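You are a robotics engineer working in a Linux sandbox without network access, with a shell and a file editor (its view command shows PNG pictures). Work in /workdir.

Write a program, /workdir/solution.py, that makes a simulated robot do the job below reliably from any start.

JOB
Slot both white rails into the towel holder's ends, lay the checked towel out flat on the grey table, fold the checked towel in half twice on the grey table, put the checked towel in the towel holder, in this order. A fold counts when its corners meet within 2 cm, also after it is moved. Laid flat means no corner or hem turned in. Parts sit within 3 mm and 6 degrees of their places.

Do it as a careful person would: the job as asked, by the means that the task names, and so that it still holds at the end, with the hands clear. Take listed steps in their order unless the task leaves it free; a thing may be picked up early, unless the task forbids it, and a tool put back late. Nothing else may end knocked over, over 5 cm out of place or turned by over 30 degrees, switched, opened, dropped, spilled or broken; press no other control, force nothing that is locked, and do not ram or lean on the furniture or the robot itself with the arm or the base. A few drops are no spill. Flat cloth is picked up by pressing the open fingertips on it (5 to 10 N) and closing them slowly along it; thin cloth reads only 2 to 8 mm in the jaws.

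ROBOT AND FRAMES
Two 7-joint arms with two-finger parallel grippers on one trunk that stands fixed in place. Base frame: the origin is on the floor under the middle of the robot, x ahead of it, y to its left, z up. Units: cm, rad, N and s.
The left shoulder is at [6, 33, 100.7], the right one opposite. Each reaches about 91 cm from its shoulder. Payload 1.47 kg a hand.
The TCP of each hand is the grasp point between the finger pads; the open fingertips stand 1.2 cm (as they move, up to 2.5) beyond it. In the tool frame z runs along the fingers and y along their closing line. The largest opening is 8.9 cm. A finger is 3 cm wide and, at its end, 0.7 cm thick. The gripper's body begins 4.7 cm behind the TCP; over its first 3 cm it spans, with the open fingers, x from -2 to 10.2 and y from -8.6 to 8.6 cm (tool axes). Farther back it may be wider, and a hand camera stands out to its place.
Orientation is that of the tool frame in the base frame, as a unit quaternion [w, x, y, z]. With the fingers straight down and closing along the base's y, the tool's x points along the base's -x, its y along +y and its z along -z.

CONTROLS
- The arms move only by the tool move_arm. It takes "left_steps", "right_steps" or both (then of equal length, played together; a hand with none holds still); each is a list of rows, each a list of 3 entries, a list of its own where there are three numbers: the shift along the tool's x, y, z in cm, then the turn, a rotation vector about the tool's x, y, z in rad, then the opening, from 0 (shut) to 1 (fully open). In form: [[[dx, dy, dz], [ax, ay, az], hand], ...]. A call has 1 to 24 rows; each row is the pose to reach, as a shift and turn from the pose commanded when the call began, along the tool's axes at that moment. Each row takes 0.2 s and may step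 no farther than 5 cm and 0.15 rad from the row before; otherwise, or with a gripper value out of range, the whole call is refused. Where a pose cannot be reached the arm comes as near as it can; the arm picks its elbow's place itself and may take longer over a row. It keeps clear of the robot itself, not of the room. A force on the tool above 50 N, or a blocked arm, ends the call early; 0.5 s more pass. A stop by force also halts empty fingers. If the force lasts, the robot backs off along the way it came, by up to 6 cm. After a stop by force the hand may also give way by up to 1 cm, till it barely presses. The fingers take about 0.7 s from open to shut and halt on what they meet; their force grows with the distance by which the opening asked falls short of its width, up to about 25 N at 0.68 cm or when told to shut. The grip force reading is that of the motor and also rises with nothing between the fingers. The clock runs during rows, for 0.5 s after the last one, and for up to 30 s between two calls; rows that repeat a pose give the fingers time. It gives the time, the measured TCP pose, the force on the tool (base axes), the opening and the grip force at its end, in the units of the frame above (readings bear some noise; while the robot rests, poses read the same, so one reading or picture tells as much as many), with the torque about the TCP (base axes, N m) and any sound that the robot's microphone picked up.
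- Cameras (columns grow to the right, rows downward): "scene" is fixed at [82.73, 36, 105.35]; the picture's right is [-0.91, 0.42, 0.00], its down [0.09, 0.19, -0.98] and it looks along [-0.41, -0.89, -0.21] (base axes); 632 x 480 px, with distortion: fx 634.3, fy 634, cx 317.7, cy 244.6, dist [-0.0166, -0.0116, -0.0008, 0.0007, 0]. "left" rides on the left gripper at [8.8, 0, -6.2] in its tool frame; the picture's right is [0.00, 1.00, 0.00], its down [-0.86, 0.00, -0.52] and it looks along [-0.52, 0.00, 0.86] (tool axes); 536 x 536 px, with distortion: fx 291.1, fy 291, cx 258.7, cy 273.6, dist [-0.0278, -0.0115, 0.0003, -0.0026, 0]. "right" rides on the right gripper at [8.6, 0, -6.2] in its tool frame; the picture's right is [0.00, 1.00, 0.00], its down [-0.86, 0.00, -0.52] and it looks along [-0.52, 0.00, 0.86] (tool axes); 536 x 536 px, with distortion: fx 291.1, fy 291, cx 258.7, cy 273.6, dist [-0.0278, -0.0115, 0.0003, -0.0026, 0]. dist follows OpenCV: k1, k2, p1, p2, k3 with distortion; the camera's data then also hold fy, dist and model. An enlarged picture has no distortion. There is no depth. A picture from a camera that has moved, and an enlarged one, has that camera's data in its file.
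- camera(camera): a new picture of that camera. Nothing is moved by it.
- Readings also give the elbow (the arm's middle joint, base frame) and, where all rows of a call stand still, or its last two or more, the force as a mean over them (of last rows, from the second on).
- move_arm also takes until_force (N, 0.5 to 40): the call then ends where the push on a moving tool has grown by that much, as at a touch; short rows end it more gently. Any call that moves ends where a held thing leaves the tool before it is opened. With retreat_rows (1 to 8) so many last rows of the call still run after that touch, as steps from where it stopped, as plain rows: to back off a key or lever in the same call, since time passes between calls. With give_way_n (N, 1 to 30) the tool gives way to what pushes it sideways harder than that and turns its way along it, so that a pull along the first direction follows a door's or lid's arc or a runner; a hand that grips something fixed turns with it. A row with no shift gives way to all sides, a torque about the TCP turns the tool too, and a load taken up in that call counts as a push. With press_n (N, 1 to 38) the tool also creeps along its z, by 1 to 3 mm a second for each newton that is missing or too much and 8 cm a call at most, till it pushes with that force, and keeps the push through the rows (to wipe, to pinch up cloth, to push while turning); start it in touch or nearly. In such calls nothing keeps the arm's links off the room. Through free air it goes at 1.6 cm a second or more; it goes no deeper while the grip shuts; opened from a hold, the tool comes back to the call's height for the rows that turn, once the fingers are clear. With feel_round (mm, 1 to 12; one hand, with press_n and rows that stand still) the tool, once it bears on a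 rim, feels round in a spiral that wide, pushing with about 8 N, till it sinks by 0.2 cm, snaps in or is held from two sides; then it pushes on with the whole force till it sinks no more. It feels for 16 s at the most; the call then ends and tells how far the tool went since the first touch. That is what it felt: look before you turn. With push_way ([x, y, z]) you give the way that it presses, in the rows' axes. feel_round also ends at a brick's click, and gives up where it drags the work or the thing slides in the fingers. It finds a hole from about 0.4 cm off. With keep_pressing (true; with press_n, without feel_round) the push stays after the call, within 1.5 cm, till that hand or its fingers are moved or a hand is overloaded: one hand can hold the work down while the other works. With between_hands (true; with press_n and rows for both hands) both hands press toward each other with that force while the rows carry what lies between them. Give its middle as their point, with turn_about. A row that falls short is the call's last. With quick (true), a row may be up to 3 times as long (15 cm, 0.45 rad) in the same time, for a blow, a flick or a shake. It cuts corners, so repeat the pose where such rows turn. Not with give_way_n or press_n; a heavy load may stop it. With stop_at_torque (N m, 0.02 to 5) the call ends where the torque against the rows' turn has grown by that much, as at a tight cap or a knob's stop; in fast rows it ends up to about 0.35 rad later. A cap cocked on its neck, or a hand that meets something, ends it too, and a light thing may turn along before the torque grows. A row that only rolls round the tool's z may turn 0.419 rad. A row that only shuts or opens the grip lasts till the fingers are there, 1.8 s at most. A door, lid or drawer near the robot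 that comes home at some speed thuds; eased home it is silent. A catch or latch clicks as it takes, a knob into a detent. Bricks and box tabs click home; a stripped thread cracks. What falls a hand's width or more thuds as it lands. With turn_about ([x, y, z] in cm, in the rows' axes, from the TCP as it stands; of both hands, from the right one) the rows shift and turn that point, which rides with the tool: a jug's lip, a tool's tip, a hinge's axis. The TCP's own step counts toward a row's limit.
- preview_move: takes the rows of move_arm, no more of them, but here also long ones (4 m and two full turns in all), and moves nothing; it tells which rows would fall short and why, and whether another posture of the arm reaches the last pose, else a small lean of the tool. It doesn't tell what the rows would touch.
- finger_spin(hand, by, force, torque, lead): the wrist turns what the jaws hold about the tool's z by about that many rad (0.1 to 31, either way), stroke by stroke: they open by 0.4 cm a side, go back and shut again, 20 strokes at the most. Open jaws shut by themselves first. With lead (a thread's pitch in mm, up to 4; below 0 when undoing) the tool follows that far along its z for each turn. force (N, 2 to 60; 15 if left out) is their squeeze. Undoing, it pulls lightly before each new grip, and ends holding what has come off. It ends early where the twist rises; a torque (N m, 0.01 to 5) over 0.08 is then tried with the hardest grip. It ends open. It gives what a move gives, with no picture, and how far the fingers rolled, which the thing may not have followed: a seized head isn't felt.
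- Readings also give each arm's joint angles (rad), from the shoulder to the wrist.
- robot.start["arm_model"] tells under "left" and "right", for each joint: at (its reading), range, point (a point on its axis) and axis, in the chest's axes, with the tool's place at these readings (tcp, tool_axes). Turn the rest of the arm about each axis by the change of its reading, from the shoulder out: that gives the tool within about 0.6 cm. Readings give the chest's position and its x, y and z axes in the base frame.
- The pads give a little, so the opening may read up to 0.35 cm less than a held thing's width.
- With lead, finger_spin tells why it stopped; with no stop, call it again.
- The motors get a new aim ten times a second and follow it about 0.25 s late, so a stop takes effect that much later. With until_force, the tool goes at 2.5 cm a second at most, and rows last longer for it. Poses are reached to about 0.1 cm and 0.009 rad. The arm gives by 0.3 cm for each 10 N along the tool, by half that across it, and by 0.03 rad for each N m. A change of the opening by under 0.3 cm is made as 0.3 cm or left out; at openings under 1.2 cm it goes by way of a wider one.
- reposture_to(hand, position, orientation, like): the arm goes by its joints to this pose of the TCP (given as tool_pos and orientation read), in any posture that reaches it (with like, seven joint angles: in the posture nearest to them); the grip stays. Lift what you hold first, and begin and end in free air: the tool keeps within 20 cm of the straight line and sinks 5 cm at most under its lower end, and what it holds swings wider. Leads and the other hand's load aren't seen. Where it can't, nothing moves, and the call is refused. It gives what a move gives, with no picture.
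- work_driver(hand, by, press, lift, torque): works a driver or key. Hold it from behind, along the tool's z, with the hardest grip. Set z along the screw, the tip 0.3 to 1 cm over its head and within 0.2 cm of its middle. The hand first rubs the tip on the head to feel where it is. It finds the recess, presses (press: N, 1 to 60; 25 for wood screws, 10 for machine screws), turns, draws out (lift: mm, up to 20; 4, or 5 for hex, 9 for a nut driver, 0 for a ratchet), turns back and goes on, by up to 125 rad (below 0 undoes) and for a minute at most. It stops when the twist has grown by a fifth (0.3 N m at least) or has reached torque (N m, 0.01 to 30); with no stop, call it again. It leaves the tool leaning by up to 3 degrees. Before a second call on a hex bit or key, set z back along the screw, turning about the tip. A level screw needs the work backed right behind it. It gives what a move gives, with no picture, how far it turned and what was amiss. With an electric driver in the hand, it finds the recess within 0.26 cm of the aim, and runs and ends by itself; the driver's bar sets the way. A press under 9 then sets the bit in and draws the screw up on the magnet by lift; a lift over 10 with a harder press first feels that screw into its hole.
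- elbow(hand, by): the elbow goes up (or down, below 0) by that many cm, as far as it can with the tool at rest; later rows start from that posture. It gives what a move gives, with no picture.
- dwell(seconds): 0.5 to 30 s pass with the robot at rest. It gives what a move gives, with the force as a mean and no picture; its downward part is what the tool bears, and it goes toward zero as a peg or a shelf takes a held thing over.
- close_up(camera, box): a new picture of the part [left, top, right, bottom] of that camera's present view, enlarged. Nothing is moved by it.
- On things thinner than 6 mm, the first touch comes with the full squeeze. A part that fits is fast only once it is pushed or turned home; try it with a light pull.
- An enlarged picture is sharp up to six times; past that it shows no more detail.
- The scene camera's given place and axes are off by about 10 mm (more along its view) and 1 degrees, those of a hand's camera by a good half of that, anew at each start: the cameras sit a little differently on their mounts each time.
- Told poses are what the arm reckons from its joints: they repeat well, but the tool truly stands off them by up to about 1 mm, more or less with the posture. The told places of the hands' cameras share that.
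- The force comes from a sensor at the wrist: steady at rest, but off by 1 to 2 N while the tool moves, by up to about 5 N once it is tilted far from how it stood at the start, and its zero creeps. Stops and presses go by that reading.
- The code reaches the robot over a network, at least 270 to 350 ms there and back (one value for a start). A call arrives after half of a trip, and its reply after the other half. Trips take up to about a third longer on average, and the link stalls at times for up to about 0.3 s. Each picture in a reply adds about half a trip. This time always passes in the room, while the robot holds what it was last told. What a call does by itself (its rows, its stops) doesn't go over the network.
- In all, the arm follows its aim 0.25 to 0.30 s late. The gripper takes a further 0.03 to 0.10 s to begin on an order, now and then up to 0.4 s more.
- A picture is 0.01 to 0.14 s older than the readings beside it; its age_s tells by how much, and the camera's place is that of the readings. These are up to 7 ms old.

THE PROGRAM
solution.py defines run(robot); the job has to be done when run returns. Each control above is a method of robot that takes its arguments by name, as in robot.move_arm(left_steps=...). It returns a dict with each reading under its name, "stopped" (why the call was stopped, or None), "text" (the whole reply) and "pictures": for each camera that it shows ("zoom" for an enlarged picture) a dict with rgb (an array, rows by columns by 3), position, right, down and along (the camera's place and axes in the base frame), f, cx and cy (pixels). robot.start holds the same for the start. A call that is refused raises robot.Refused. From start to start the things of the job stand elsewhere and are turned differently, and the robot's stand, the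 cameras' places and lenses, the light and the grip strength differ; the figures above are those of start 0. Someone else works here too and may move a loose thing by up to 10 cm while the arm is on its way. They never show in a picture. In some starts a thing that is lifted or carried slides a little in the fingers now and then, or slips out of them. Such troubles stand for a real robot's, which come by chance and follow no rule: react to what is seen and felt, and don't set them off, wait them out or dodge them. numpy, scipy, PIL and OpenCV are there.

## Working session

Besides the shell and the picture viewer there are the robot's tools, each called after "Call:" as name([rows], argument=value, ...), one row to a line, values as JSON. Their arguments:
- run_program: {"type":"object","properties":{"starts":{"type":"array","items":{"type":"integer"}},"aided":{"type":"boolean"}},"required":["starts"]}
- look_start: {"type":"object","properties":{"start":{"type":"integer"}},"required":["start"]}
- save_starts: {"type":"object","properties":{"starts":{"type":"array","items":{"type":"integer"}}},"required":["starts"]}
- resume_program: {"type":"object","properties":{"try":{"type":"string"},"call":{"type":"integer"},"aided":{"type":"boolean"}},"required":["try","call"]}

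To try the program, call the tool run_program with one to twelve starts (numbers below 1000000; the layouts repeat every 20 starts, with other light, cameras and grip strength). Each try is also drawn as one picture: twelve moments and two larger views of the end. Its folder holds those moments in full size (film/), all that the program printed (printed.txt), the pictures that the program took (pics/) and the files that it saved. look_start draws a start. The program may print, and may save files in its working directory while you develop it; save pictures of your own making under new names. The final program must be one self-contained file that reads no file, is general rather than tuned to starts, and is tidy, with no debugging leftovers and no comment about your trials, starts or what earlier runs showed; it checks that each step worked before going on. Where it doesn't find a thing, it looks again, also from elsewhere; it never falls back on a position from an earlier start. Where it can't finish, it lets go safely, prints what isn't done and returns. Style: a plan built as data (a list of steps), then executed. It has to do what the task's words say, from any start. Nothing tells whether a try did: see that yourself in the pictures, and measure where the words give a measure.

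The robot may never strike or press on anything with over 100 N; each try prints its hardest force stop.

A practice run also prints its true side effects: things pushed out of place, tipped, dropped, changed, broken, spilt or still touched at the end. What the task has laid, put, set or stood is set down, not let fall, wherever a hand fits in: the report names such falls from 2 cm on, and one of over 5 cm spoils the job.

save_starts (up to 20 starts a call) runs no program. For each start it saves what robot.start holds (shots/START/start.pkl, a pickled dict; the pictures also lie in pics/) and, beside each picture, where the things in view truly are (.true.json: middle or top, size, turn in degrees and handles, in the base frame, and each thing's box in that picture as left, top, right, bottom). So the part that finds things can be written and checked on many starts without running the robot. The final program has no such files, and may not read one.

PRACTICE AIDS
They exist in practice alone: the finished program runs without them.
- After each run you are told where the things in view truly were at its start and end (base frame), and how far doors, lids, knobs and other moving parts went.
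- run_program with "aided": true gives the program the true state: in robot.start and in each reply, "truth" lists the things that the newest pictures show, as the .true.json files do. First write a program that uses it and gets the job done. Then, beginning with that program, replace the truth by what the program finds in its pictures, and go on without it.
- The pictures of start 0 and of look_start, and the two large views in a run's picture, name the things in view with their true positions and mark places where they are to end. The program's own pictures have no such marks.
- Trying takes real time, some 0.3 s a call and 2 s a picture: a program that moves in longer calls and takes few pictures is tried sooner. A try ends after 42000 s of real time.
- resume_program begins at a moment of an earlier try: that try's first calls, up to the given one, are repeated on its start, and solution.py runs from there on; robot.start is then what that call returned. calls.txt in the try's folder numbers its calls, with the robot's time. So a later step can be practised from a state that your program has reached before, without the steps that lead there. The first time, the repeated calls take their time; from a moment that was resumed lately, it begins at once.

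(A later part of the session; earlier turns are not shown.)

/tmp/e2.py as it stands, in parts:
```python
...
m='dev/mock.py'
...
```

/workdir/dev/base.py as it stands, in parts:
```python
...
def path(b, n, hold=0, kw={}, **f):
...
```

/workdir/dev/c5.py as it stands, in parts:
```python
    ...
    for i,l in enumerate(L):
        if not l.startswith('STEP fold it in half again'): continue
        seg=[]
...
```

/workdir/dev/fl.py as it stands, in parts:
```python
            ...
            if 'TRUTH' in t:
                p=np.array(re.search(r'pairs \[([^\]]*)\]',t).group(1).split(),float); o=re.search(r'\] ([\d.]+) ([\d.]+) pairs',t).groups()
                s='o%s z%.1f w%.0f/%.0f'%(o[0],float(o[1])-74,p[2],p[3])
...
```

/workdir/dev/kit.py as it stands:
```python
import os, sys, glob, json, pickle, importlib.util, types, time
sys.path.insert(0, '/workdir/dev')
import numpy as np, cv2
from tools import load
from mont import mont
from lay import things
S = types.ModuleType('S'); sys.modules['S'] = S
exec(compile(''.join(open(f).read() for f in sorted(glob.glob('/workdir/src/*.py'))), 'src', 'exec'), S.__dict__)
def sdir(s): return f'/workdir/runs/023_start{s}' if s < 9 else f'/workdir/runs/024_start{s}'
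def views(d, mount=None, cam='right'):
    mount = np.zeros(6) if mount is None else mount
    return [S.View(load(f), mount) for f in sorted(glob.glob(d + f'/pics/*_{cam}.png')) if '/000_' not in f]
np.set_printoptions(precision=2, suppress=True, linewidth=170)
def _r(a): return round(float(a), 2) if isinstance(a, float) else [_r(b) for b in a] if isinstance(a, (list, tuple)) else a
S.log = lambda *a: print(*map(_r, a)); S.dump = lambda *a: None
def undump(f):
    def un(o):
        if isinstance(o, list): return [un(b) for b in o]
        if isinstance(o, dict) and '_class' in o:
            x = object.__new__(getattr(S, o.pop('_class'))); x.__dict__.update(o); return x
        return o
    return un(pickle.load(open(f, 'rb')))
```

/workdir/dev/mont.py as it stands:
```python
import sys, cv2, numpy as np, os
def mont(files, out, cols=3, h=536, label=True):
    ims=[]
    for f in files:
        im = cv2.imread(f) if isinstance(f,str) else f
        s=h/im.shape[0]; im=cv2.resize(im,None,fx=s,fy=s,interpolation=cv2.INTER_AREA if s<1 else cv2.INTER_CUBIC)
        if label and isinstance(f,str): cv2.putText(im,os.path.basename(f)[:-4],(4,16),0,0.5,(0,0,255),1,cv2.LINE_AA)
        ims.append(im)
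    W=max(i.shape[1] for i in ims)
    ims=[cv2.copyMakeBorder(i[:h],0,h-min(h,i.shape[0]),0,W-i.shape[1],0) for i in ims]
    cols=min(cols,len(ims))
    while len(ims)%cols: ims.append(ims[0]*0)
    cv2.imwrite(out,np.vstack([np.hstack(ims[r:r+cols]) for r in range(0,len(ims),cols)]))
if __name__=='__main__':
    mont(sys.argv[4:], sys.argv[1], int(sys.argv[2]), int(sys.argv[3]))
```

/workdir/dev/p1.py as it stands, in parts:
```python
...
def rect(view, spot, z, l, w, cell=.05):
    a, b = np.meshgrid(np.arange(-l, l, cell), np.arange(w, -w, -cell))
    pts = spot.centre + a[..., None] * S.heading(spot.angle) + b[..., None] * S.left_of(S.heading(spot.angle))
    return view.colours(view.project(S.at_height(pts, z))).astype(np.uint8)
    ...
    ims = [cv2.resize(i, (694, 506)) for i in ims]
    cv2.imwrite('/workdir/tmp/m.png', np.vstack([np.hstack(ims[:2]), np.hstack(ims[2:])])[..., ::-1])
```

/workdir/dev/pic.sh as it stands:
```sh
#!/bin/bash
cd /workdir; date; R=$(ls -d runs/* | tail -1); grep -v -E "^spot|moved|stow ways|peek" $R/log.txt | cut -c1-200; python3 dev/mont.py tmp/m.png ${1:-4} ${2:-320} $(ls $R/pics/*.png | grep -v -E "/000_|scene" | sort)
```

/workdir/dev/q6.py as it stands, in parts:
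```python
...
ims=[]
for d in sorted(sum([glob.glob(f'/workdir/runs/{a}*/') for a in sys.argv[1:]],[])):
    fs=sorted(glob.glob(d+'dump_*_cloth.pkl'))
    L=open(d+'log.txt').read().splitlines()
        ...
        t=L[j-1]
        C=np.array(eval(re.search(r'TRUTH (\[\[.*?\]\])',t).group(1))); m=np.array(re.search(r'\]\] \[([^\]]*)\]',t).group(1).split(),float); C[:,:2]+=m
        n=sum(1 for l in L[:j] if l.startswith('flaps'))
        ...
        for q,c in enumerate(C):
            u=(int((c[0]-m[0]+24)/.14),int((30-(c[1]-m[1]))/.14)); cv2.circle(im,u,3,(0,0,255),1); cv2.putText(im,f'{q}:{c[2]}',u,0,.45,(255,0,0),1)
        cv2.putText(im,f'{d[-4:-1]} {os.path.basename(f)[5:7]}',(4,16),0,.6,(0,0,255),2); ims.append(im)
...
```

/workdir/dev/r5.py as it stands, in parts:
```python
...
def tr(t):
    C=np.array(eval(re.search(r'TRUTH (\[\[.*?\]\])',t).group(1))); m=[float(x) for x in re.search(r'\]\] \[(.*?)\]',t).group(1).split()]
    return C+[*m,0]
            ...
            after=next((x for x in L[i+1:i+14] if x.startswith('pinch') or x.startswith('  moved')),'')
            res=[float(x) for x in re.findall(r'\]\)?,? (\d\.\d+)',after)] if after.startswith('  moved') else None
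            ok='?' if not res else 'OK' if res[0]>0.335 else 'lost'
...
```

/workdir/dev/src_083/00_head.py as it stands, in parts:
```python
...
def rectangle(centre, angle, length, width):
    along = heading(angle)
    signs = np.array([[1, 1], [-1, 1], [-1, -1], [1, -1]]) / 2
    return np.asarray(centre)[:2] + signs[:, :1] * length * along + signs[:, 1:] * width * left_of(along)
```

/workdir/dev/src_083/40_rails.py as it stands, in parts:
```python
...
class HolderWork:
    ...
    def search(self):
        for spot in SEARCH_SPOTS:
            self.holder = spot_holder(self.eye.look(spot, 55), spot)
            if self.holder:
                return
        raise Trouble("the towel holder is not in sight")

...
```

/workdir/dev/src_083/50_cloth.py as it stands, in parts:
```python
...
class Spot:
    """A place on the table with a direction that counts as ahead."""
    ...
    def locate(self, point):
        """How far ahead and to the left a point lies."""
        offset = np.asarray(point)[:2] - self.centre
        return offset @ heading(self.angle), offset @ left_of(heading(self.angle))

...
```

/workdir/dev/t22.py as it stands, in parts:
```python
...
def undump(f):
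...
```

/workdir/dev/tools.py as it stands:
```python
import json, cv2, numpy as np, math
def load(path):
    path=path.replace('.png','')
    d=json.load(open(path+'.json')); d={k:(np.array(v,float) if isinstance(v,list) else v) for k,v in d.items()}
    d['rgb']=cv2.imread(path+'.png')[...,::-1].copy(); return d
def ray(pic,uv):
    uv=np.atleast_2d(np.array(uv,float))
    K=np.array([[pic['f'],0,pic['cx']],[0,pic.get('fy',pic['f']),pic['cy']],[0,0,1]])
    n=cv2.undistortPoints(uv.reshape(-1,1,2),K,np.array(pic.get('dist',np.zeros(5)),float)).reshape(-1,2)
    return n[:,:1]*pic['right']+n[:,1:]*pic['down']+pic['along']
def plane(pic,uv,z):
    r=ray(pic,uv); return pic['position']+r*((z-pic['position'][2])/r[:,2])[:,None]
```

```bash
cd /workdir/dev; cat p1.py | head -20; cat > u5.py <<'EOF'
"""pictures before a given trouble: u5.py TEXT BACK RUNS.. (BACK = list of offsets from the last dump)"""
from p1 import *
import sys,re
from mont import mont
text,back=sys.argv[1],[int(k) for k in sys.argv[2].split(',')]
ims=[]
for d in sorted(sum([glob.glob(f'/workdir/runs/{a}*/') for a in sys.argv[3:]],[])):
    fs=sorted(glob.glob(d+'dump_*_cloth.pkl'))
    L=open(d+'log.txt').read().splitlines()
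    for i,l in enumerate(L):
        if not(l.startswith('TROUBLE') and text in l): continue
        nxt=[x for x in L[i:] if x.startswith('STEP')]
        tm=os.path.getmtime(d+'state_%06.1f.pkl'%float(nxt[0].split()[-1])) if nxt else 1e18
        before=[f for f in fs if os.path.getmtime(f)<tm]
        att=sum(x.startswith('STEP take the towel by') for x in L[:i]); folded=any(x.startswith('STEP fold it') for x in L[:i])
        t=[x for x in L[:i] if 'TRUTH' in x][-1]
        C=np.array(eval(re.search(r'TRUTH (\[\[.*?\]\])',t).group(1))); m=np.array(re.search(r'\]\] \[([^\]]*)\]',t).group(1).split(),float); C[:,:2]+=m
        for b in back:
            f=before[-1-b]; v,w=undump(f)
            im=rect(v,S.Spot(m,0),74.2,27,27,.14)[...,::-1].copy()
            im=np.ascontiguousarray(np.rot90(im))
            if b==0:
              for q,c in enumerate(C):
                u=(int((27-(c[1]-m[1]))/.14),int((27-(c[0]-m[0]))/.14)); cv2.circle(im,u,3,(0,0,255),1); cv2.putText(im,f'{q}:{c[2]}',u,0,.5,(255,0,0),1)
            cv2.putText(im,f'{d[-4:-1]} a{att}{"F" if folded else ""} {os.path.basename(f)[5:7]}',(4,18),0,.65,(0,0,255),2); ims.append(im)
mont(ims,'/workdir/tmp/m.png',6,330)
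EOF
python3 u5.py "no corner lies" 0 081 082 084 078_start235
```

```text
from kit import *
def rect(view, spot, z, l, w, cell=.05):
    a, b = np.meshgrid(np.arange(-l, l, cell), np.arange(w, -w, -cell))
    pts = spot.centre + a[..., None] * S.heading(spot.angle) + b[..., None] * S.left_of(S.heading(spot.angle))
    return view.colours(view.project(S.at_height(pts, z))).astype(np.uint8)
if __name__ == '__main__':
    d = '/workdir/runs/081_start250/'
    ims = []
    v, w = undump(d + 'dump_11_cloth.pkl'); c = S.Cloth(v, w, 0); q = c.quadrangle()[0]
    ims.append(rect(v, S.Spot(q.mean(0), S.angle_of(q[0] - q[1])), 74.15, 26, 19, .075))
    for k, z in ((15, 74.6), (17, 74.6), (19, 75.5)):
        v, w = undump(d + f'dump_{k}_cloth.pkl'); p = undump(d + f'dump_{k+1}_packet.pkl')
        ims.append(rect(v, p, z, 14, 10.2, .0404))
    ims = [cv2.resize(i, (694, 506)) for i in ims]
    cv2.imwrite('/workdir/tmp/m.png', np.vstack([np.hstack(ims[:2]), np.hstack(ims[2:])])[..., ::-1])
```

View /workdir/tmp/m.png

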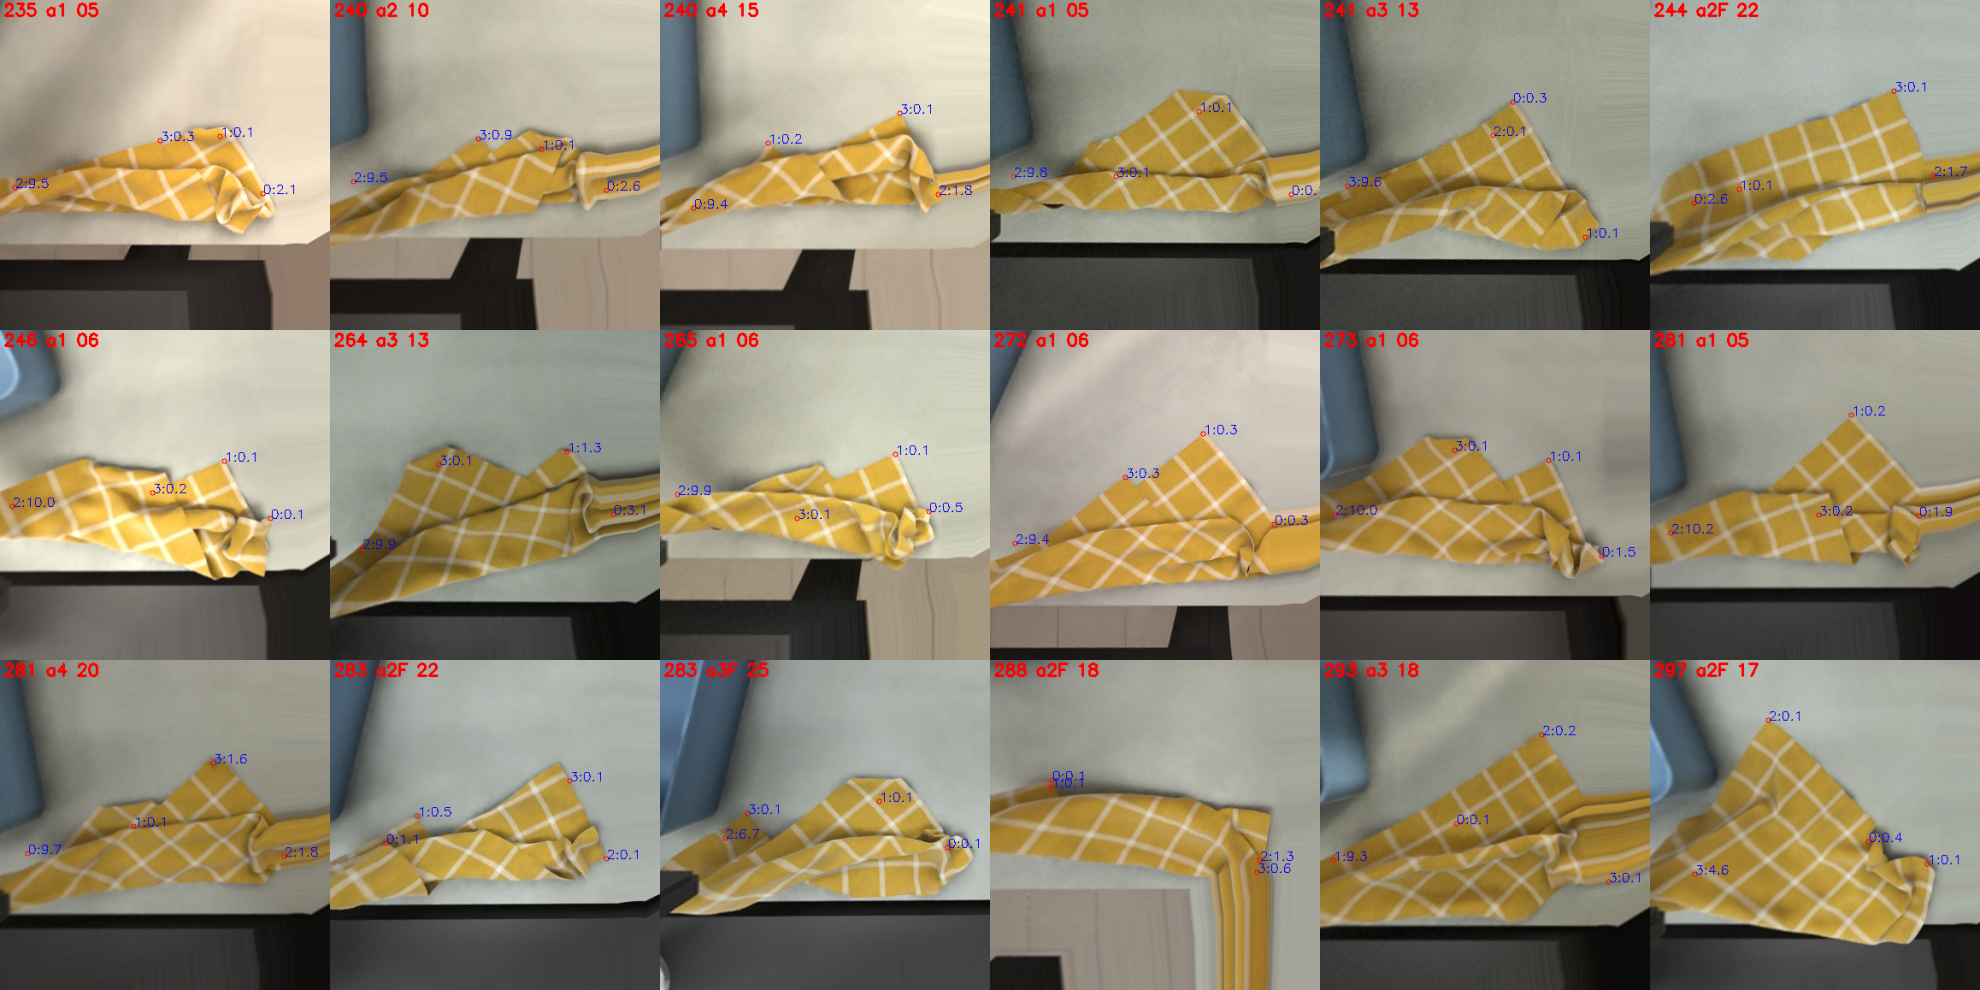

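```bash
cd /workdir/dev; python3 u5.py "far hem does not" 0 078 081 082 084
```

```text
(no output)
```

View /workdir/tmp/m.png

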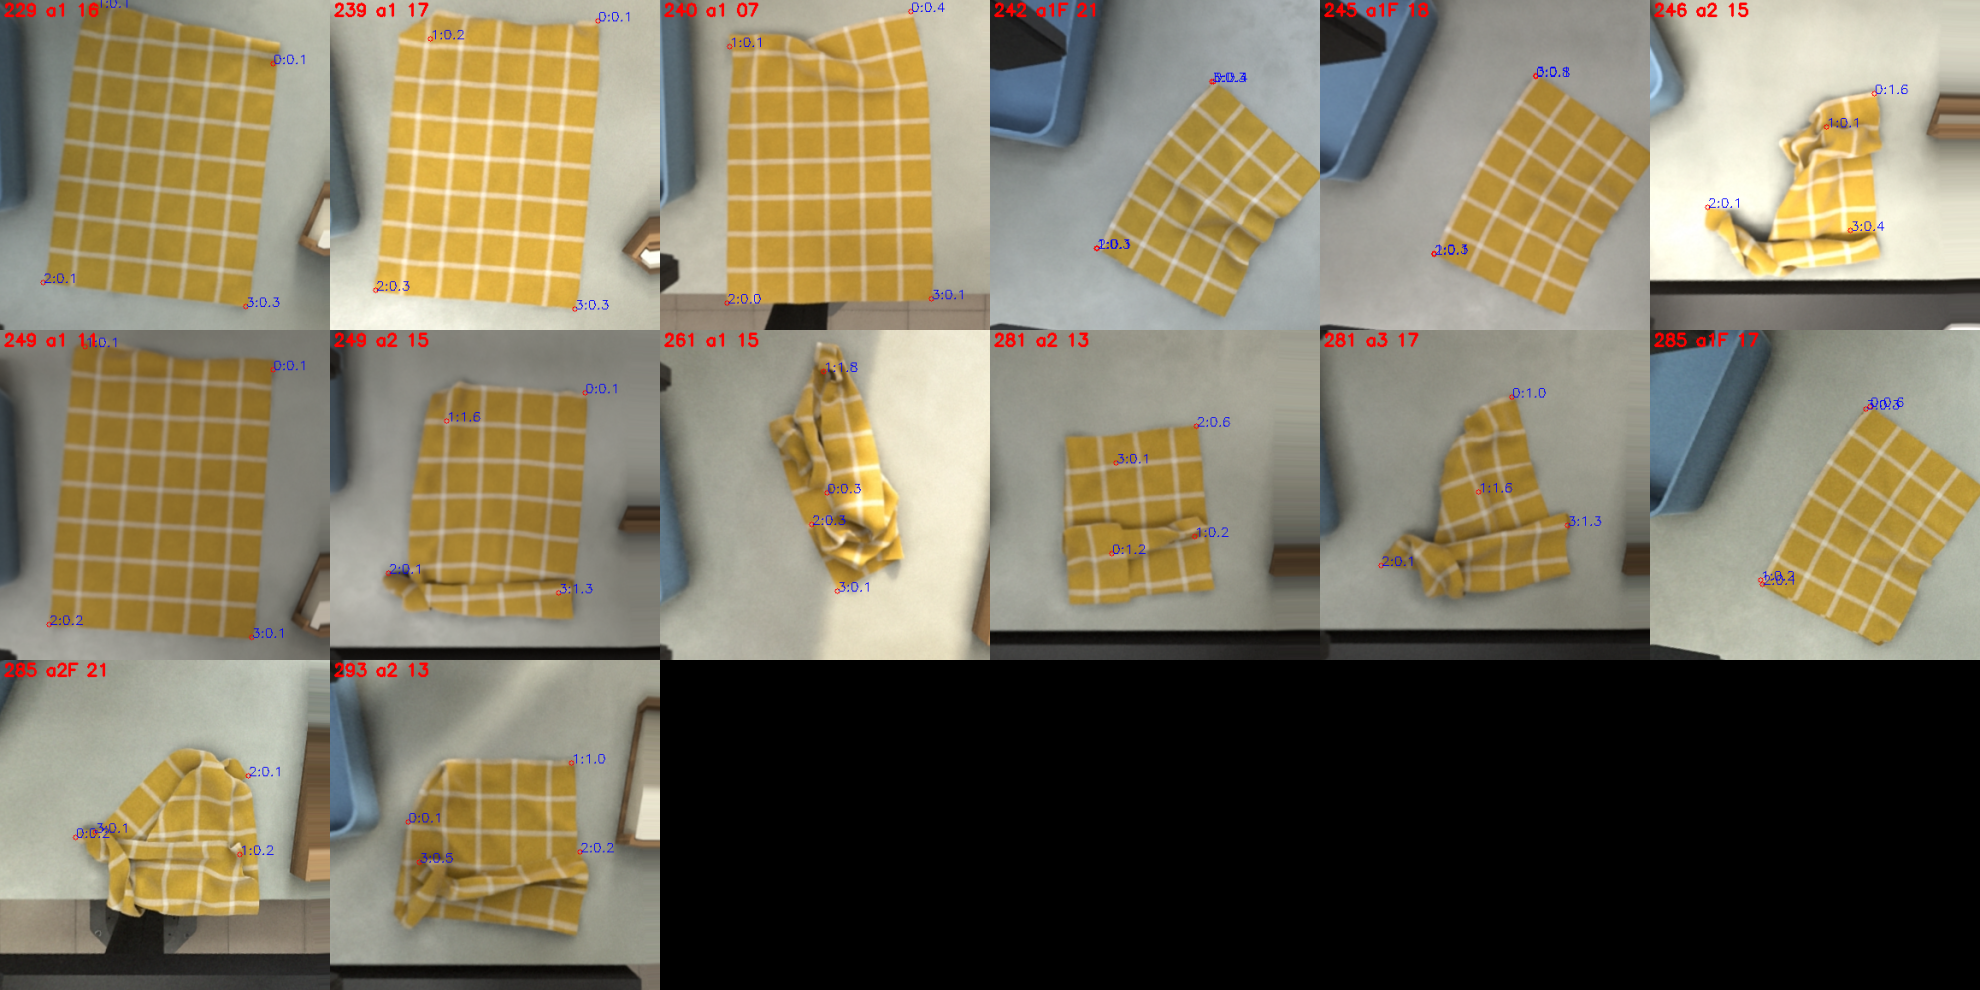

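```bash
cd /workdir/dev; head -5 ../runs/084_start281/calls.txt; cat zs.py; cat > u6.py <<'EOF'
"""scene pictures before a step: u6.py STEPTEXT BACK RUNS.."""
from kit import *
import sys,re,json
from mont import mont
text,back=sys.argv[1],[int(k) for k in sys.argv[2].split(',')]
ims=[]
for d in sorted(sum([glob.glob(f'/workdir/runs/{a}*/') for a in sys.argv[3:]],[])):
    T={}
    for l in open(d+'calls.txt'):
        m=re.match(r'\s*(\d+)\D+?([\d.]+) s',l) or re.match(r'\s*(\d+).*?t[ =]+([\d.]+)',l)
        if m: T[int(m.group(1))]=float(m.group(2))
    pics=[(T.get(int(os.path.basename(f)[:3]),0),f) for f in sorted(glob.glob(d+'pics/*_scene.png'))]
    L=open(d+'log.txt').read().splitlines()
    for i,l in enumerate(L):
        if l.startswith('STEP') and text in l:
            t=float(l.split()[-1]); att=sum(x.startswith('STEP take the towel by') for x in L[:i])
            for b in back:
                f=[f for tt,f in pics if tt<=t][-1-b]
                im=cv2.imread(f)[0:420,130:550]
                im=np.ascontiguousarray(im); cv2.putText(im,f'{d[-4:-1]} a{att} {os.path.basename(f)[:3]}',(4,18),0,.65,(0,0,255),2); ims.append(im)
mont(ims,'/workdir/tmp/m.png',5,400)
EOF
python3 u6.py "lay the towel flat" 0 084_start281 084_start293 084_start285 081_start249 081_start246 084_start280 084_start290 084_start283
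```

```text
1 5.5 s move_arm
2 6.5 s move_arm
3 9.9 s move_arm
4 10.2 s camera
5 12.8 s move_arm
import cv2, numpy as np, sys, glob
def crop(f, w=85, h=65, k=3):
    im=cv2.imread(f); b,g,r=[im[...,j].astype(float) for j in range(3)]
    m=((g-b>38)&(r>g)&(r-g<50)&(g>0.68*r)).astype(np.uint8)
    m=cv2.morphologyEx(cv2.morphologyEx(m,cv2.MORPH_OPEN,np.ones((3,3),np.uint8)),cv2.MORPH_CLOSE,np.ones((9,9),np.uint8))
    n,l,s,c=cv2.connectedComponentsWithStats(m); x,y=c[1+np.argmax(s[1:,4])].astype(int) if n>1 else (316,240)
    x=np.clip(x,w,631-w); y=np.clip(y,h,479-h)
    o=cv2.resize(im[y-h:y+h,x-w:x+w],None,fx=k,fy=k,interpolation=cv2.INTER_CUBIC)
    cv2.putText(o,f.split('/')[-3][-3:]+' '+f.split('/')[-1][:3],(4,16),0,.55,(0,0,255),1,cv2.LINE_AA); return o
out=[]
for r in sys.argv[1:]:
    r,_,sel=r.partition(':')
    fs=[f for f in sorted(glob.glob(f'/workdir/runs/{r}/pics/*scene.png'),key=lambda f:int(f.split('/')[-1].split('_')[0])) if '/000_' not in f]
    if sel: fs=[fs[int(k)] for k in sel.split(',') if -len(fs)<=int(k)<len(fs)]
    out+=[crop(f,130,100,1.45) for f in fs]
while len(out)%4: out.append(out[0]*0)
cv2.imwrite('/workdir/tmp/m.png',np.vstack([np.hstack(out[k:k+4]) for k in range(0,len(out),4)]))
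```

View /workdir/tmp/m.png

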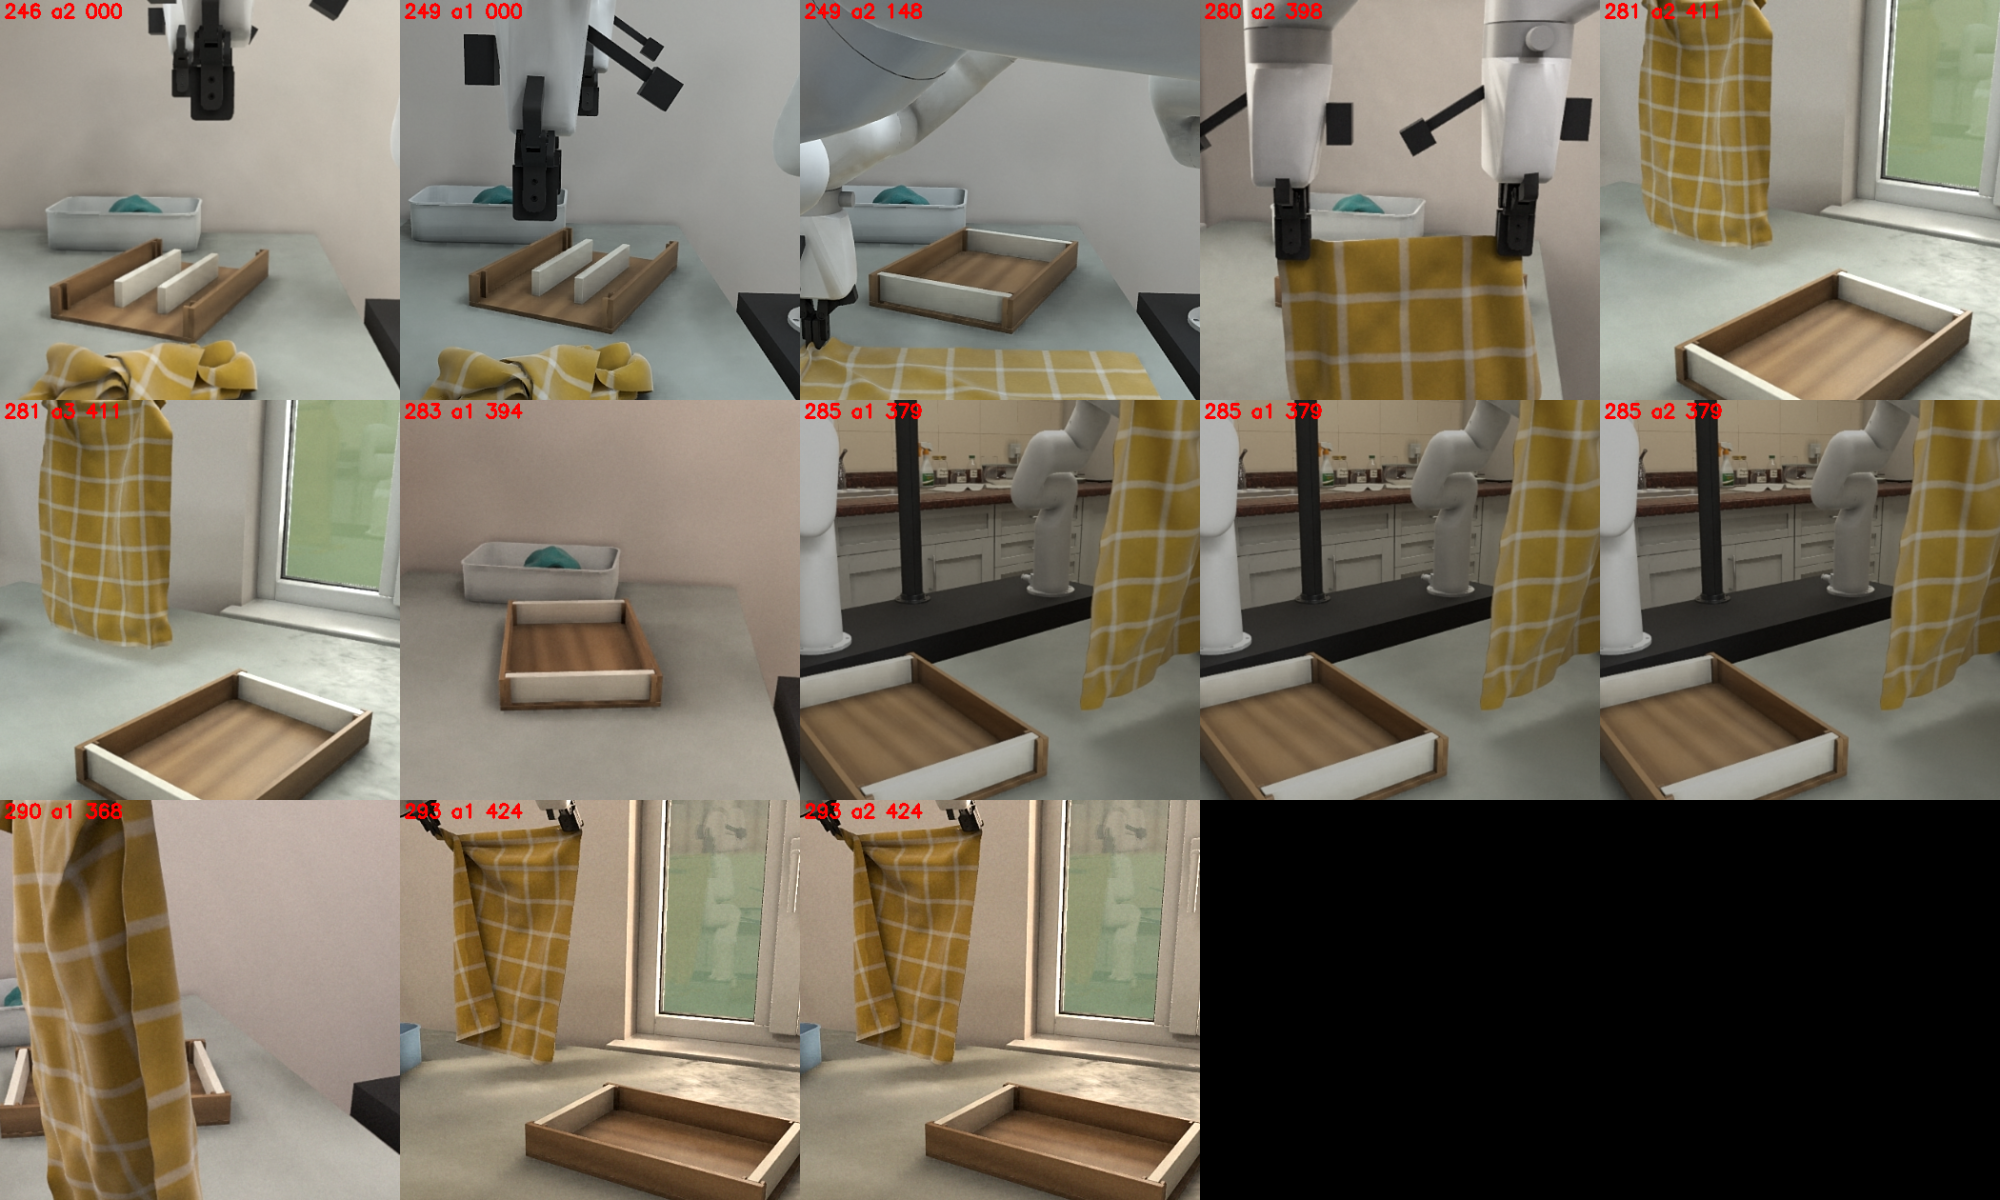

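```bash
cd /workdir/dev; ls -l --time-style=full-iso ../runs/084_start281/pics | tail -4; tail -2 ../runs/084_start281/calls.txt; grep -c camera ../runs/084_start281/calls.txt; ls ../runs/084_start281/pics/*png | wc -l; grep -c close_up ../runs/084_start281/calls.txt
```

```text
-rw-r--r-- 1 agent agent    276 1970-01-01 00:00:00.000000000 +0000 400_right.json
-rw-r--r-- 1 agent agent 380677 1970-01-01 00:00:00.000000000 +0000 400_right.png
-rw-r--r-- 1 agent agent    276 1970-01-01 00:00:00.000000000 +0000 411_scene.json
-rw-r--r-- 1 agent agent 422558 1970-01-01 00:00:00.000000000 +0000 411_scene.png
365 1028.5 s move_arm
366 1030.0 s move_arm
55
58
0
```

```bash
cd /workdir/dev; cat > u6.py <<'EOF'
"""scene pictures before a step: u6.py STEPTEXT BACK RUNS.."""
from kit import *
import sys,re,json
from mont import mont
def scene_pics(d):
    T=[float(l.split()[1]) for l in open(d+'calls.txt') if ' camera' in l or 'close_up' in l]
    fs=[f for f in sorted(glob.glob(d+'pics/*.png'),key=lambda f:int(os.path.basename(f).split('_')[0])) if '/000_' not in f]
    return [(t,f) for t,f in zip(T,fs) if 'scene' in f]
def crop(f,h=210):
    im=cv2.imread(f); b,g,r=[im[...,j].astype(float) for j in range(3)]
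    m=((g-b>30)&(r>g)&(r-g<50)&(g>0.68*r)).astype(np.uint8)
    m=cv2.morphologyEx(cv2.morphologyEx(m,cv2.MORPH_OPEN,np.ones((3,3),np.uint8)),cv2.MORPH_CLOSE,np.ones((9,9),np.uint8))
    n,l,s,c=cv2.connectedComponentsWithStats(m); x,y=c[1+np.argmax(s[1:,4])].astype(int) if n>1 else (316,240)
    x=np.clip(x,h,631-h); y=np.clip(y,h,479-h)
    return np.ascontiguousarray(im[y-h:y+h,x-h:x+h])
if __name__=='__main__':
  text,back=sys.argv[1],[int(k) for k in sys.argv[2].split(',')]
  ims=[]
  for d in sorted(sum([glob.glob(f'/workdir/runs/{a}*/') for a in sys.argv[3:]],[])):
    pics=scene_pics(d)
    L=open(d+'log.txt').read().splitlines()
    for i,l in enumerate(L):
        if l.startswith('STEP') and text in l:
            t=float(l.split()[-1]); att=sum(x.startswith('STEP take the towel by') for x in L[:i])
            for b in back:
                c=[(tt,f) for tt,f in pics if t-60<tt<=t]
                if len(c)<=b: continue
                f=c[-1-b][1]; im=crop(f); cv2.putText(im,f'{d[-4:-1]} a{att} {os.path.basename(f)[:3]}',(4,18),0,.65,(0,0,255),2); ims.append(im)
  mont(ims,'/workdir/tmp/m.png',6,330)
EOF
python3 u6.py "lay the towel flat" 0 084
```

```text
(no output)
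```

View /workdir/tmp/m.png

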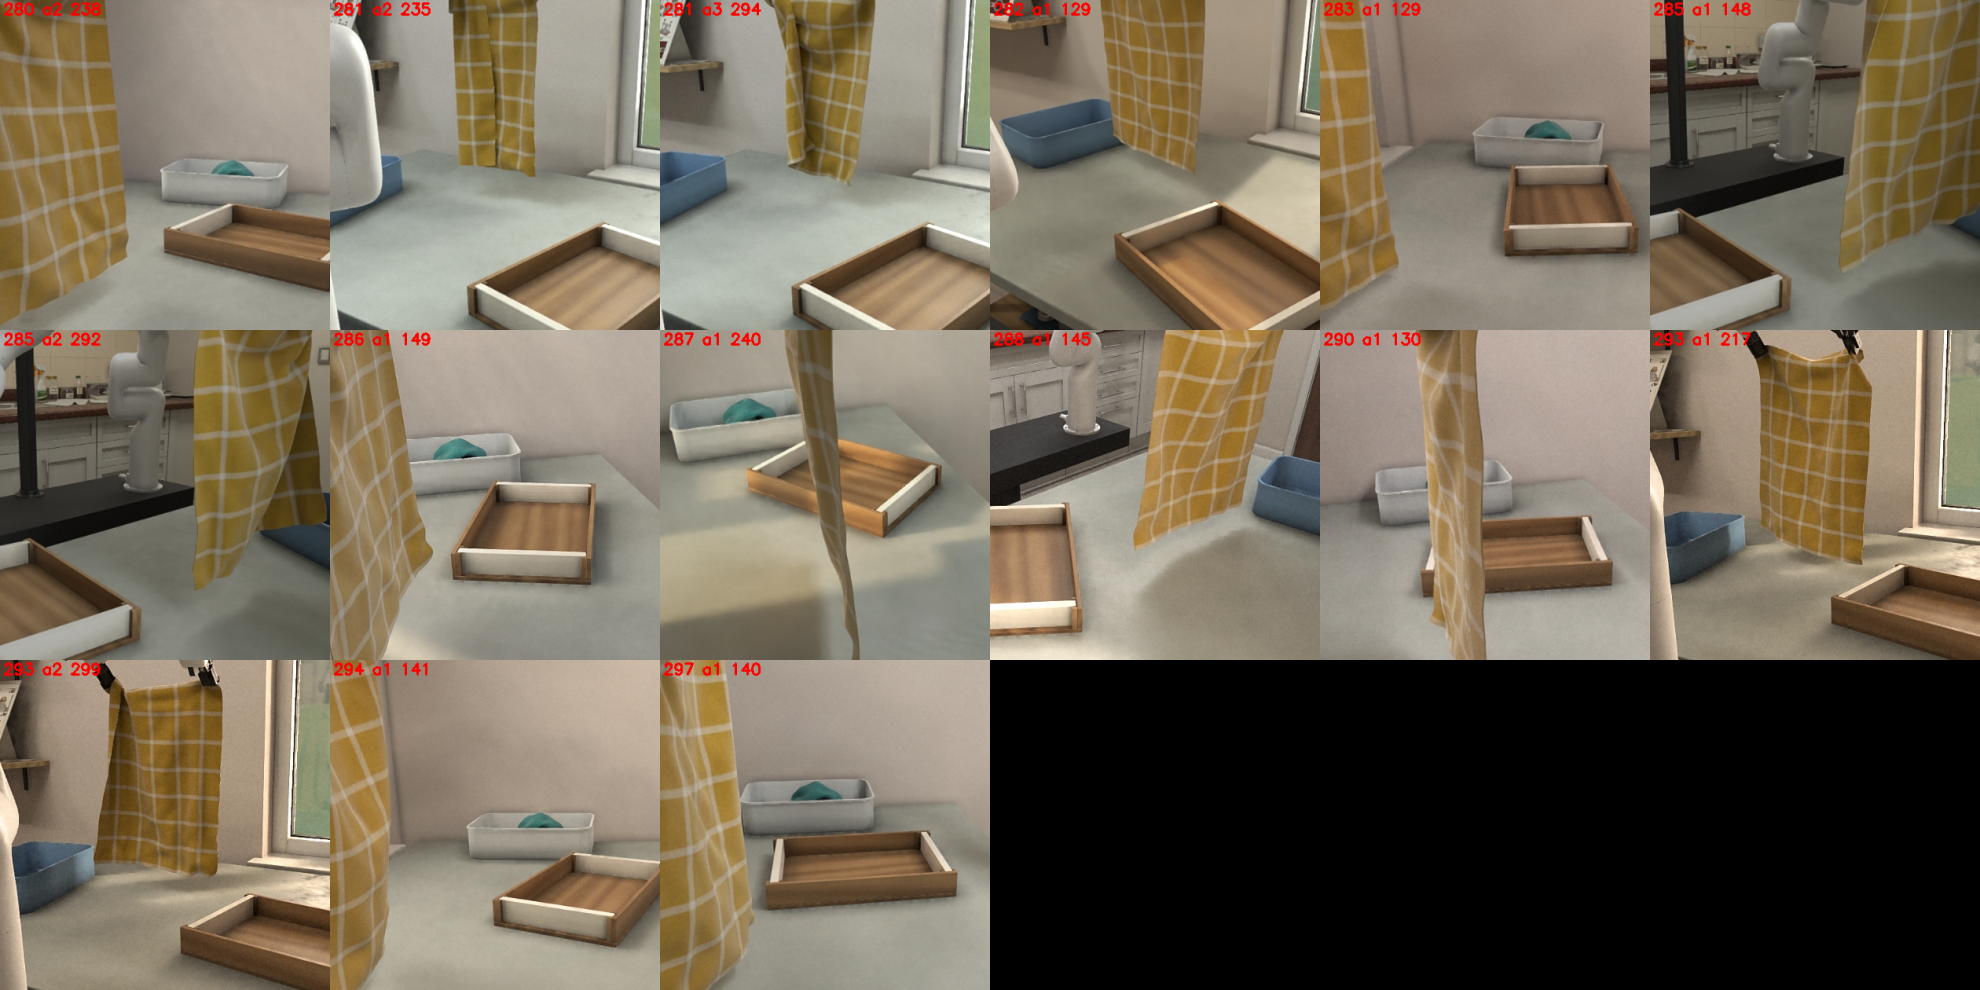

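```bash
cd /workdir/dev; cat > u7.py <<'EOF'
"""left corner grips: picture with the grip, the held turn, outcome"""
from p1 import *
import sys,re
from mont import mont
ims=[]
for d in sorted(sum([glob.glob(f'/workdir/runs/{a}*/') for a in sys.argv[1:]],[])):
    fs=sorted(glob.glob(d+'dump_*_cloth.pkl'))
    L=open(d+'log.txt').read().splitlines(); att=0
    for i,l in enumerate(L):
        if l.startswith('STEP take the towel by'): att+=1
        if not l.startswith('STEP take the opposite'): continue
        rest=L[i:]; e=[k for k,x in enumerate(rest) if x.startswith('STEP take the towel by')]; rest=rest[:e[0]] if e else rest
        if not any('lay the towel flat' in x for x in rest): continue
        if att==1 and not d.endswith(('282/','290/')): continue
        tm=os.path.getmtime(d+'state_%06.1f.pkl'%float(l.split()[-1])); f=[f for f in fs if os.path.getmtime(f)<tm][-1]
        g=[x for x in L[:i] if x.startswith('grip left')][-1]; p=np.array(re.search(r'\[([^\]]*)\]',g).group(1).split(),float); yaw,turn=map(float,g.split(']')[1].split())
        w=re.findall(r'\]\)?,? (\d\.\d+)',[x for x in L[:i] if x.startswith('pinch')][-1])[0]
        st=undump(d+'state_%06.1f.pkl'%float(l.split()[-1])); lane=st[2]['lane']
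        j=[k for k,x in enumerate(rest) if 'lay the towel flat' in x][0]; t=[x for x in rest[j:] if 'TRUTH' in x][0]
        pr=np.array(re.search(r'pairs \[([^\]]*)\]',t).group(1).split(),float)
        v,_=undump(f)
        # draw as held: lane ahead is up
        rot=yaw-turn   # world direction that becomes the lane's ahead
        im=np.ascontiguousarray(np.rot90(rect(v,S.Spot(p,rot),74.2,14,14,.085)[...,::-1]))
        P=lambda q:(int((14-S.Spot(p,rot).locate(q)[1])/.085),int((14-S.Spot(p,rot).locate(q)[0])/.085))
        cv2.polylines(im,[np.int32([P(q) for q in S.rectangle(p,yaw,3,4.3)])],True,(0,0,255),1)
        cv2.putText(im,f'{d[-4:-1]} a{att} w{w} hems {pr[2]:.0f}/{pr[3]:.0f}',(4,18),0,.6,(0,0,255),2); ims.append(im)
mont(ims,'/workdir/tmp/m.png',6,330)
EOF
python3 u7.py 078 081 082 084
```

```text
(no output)
```

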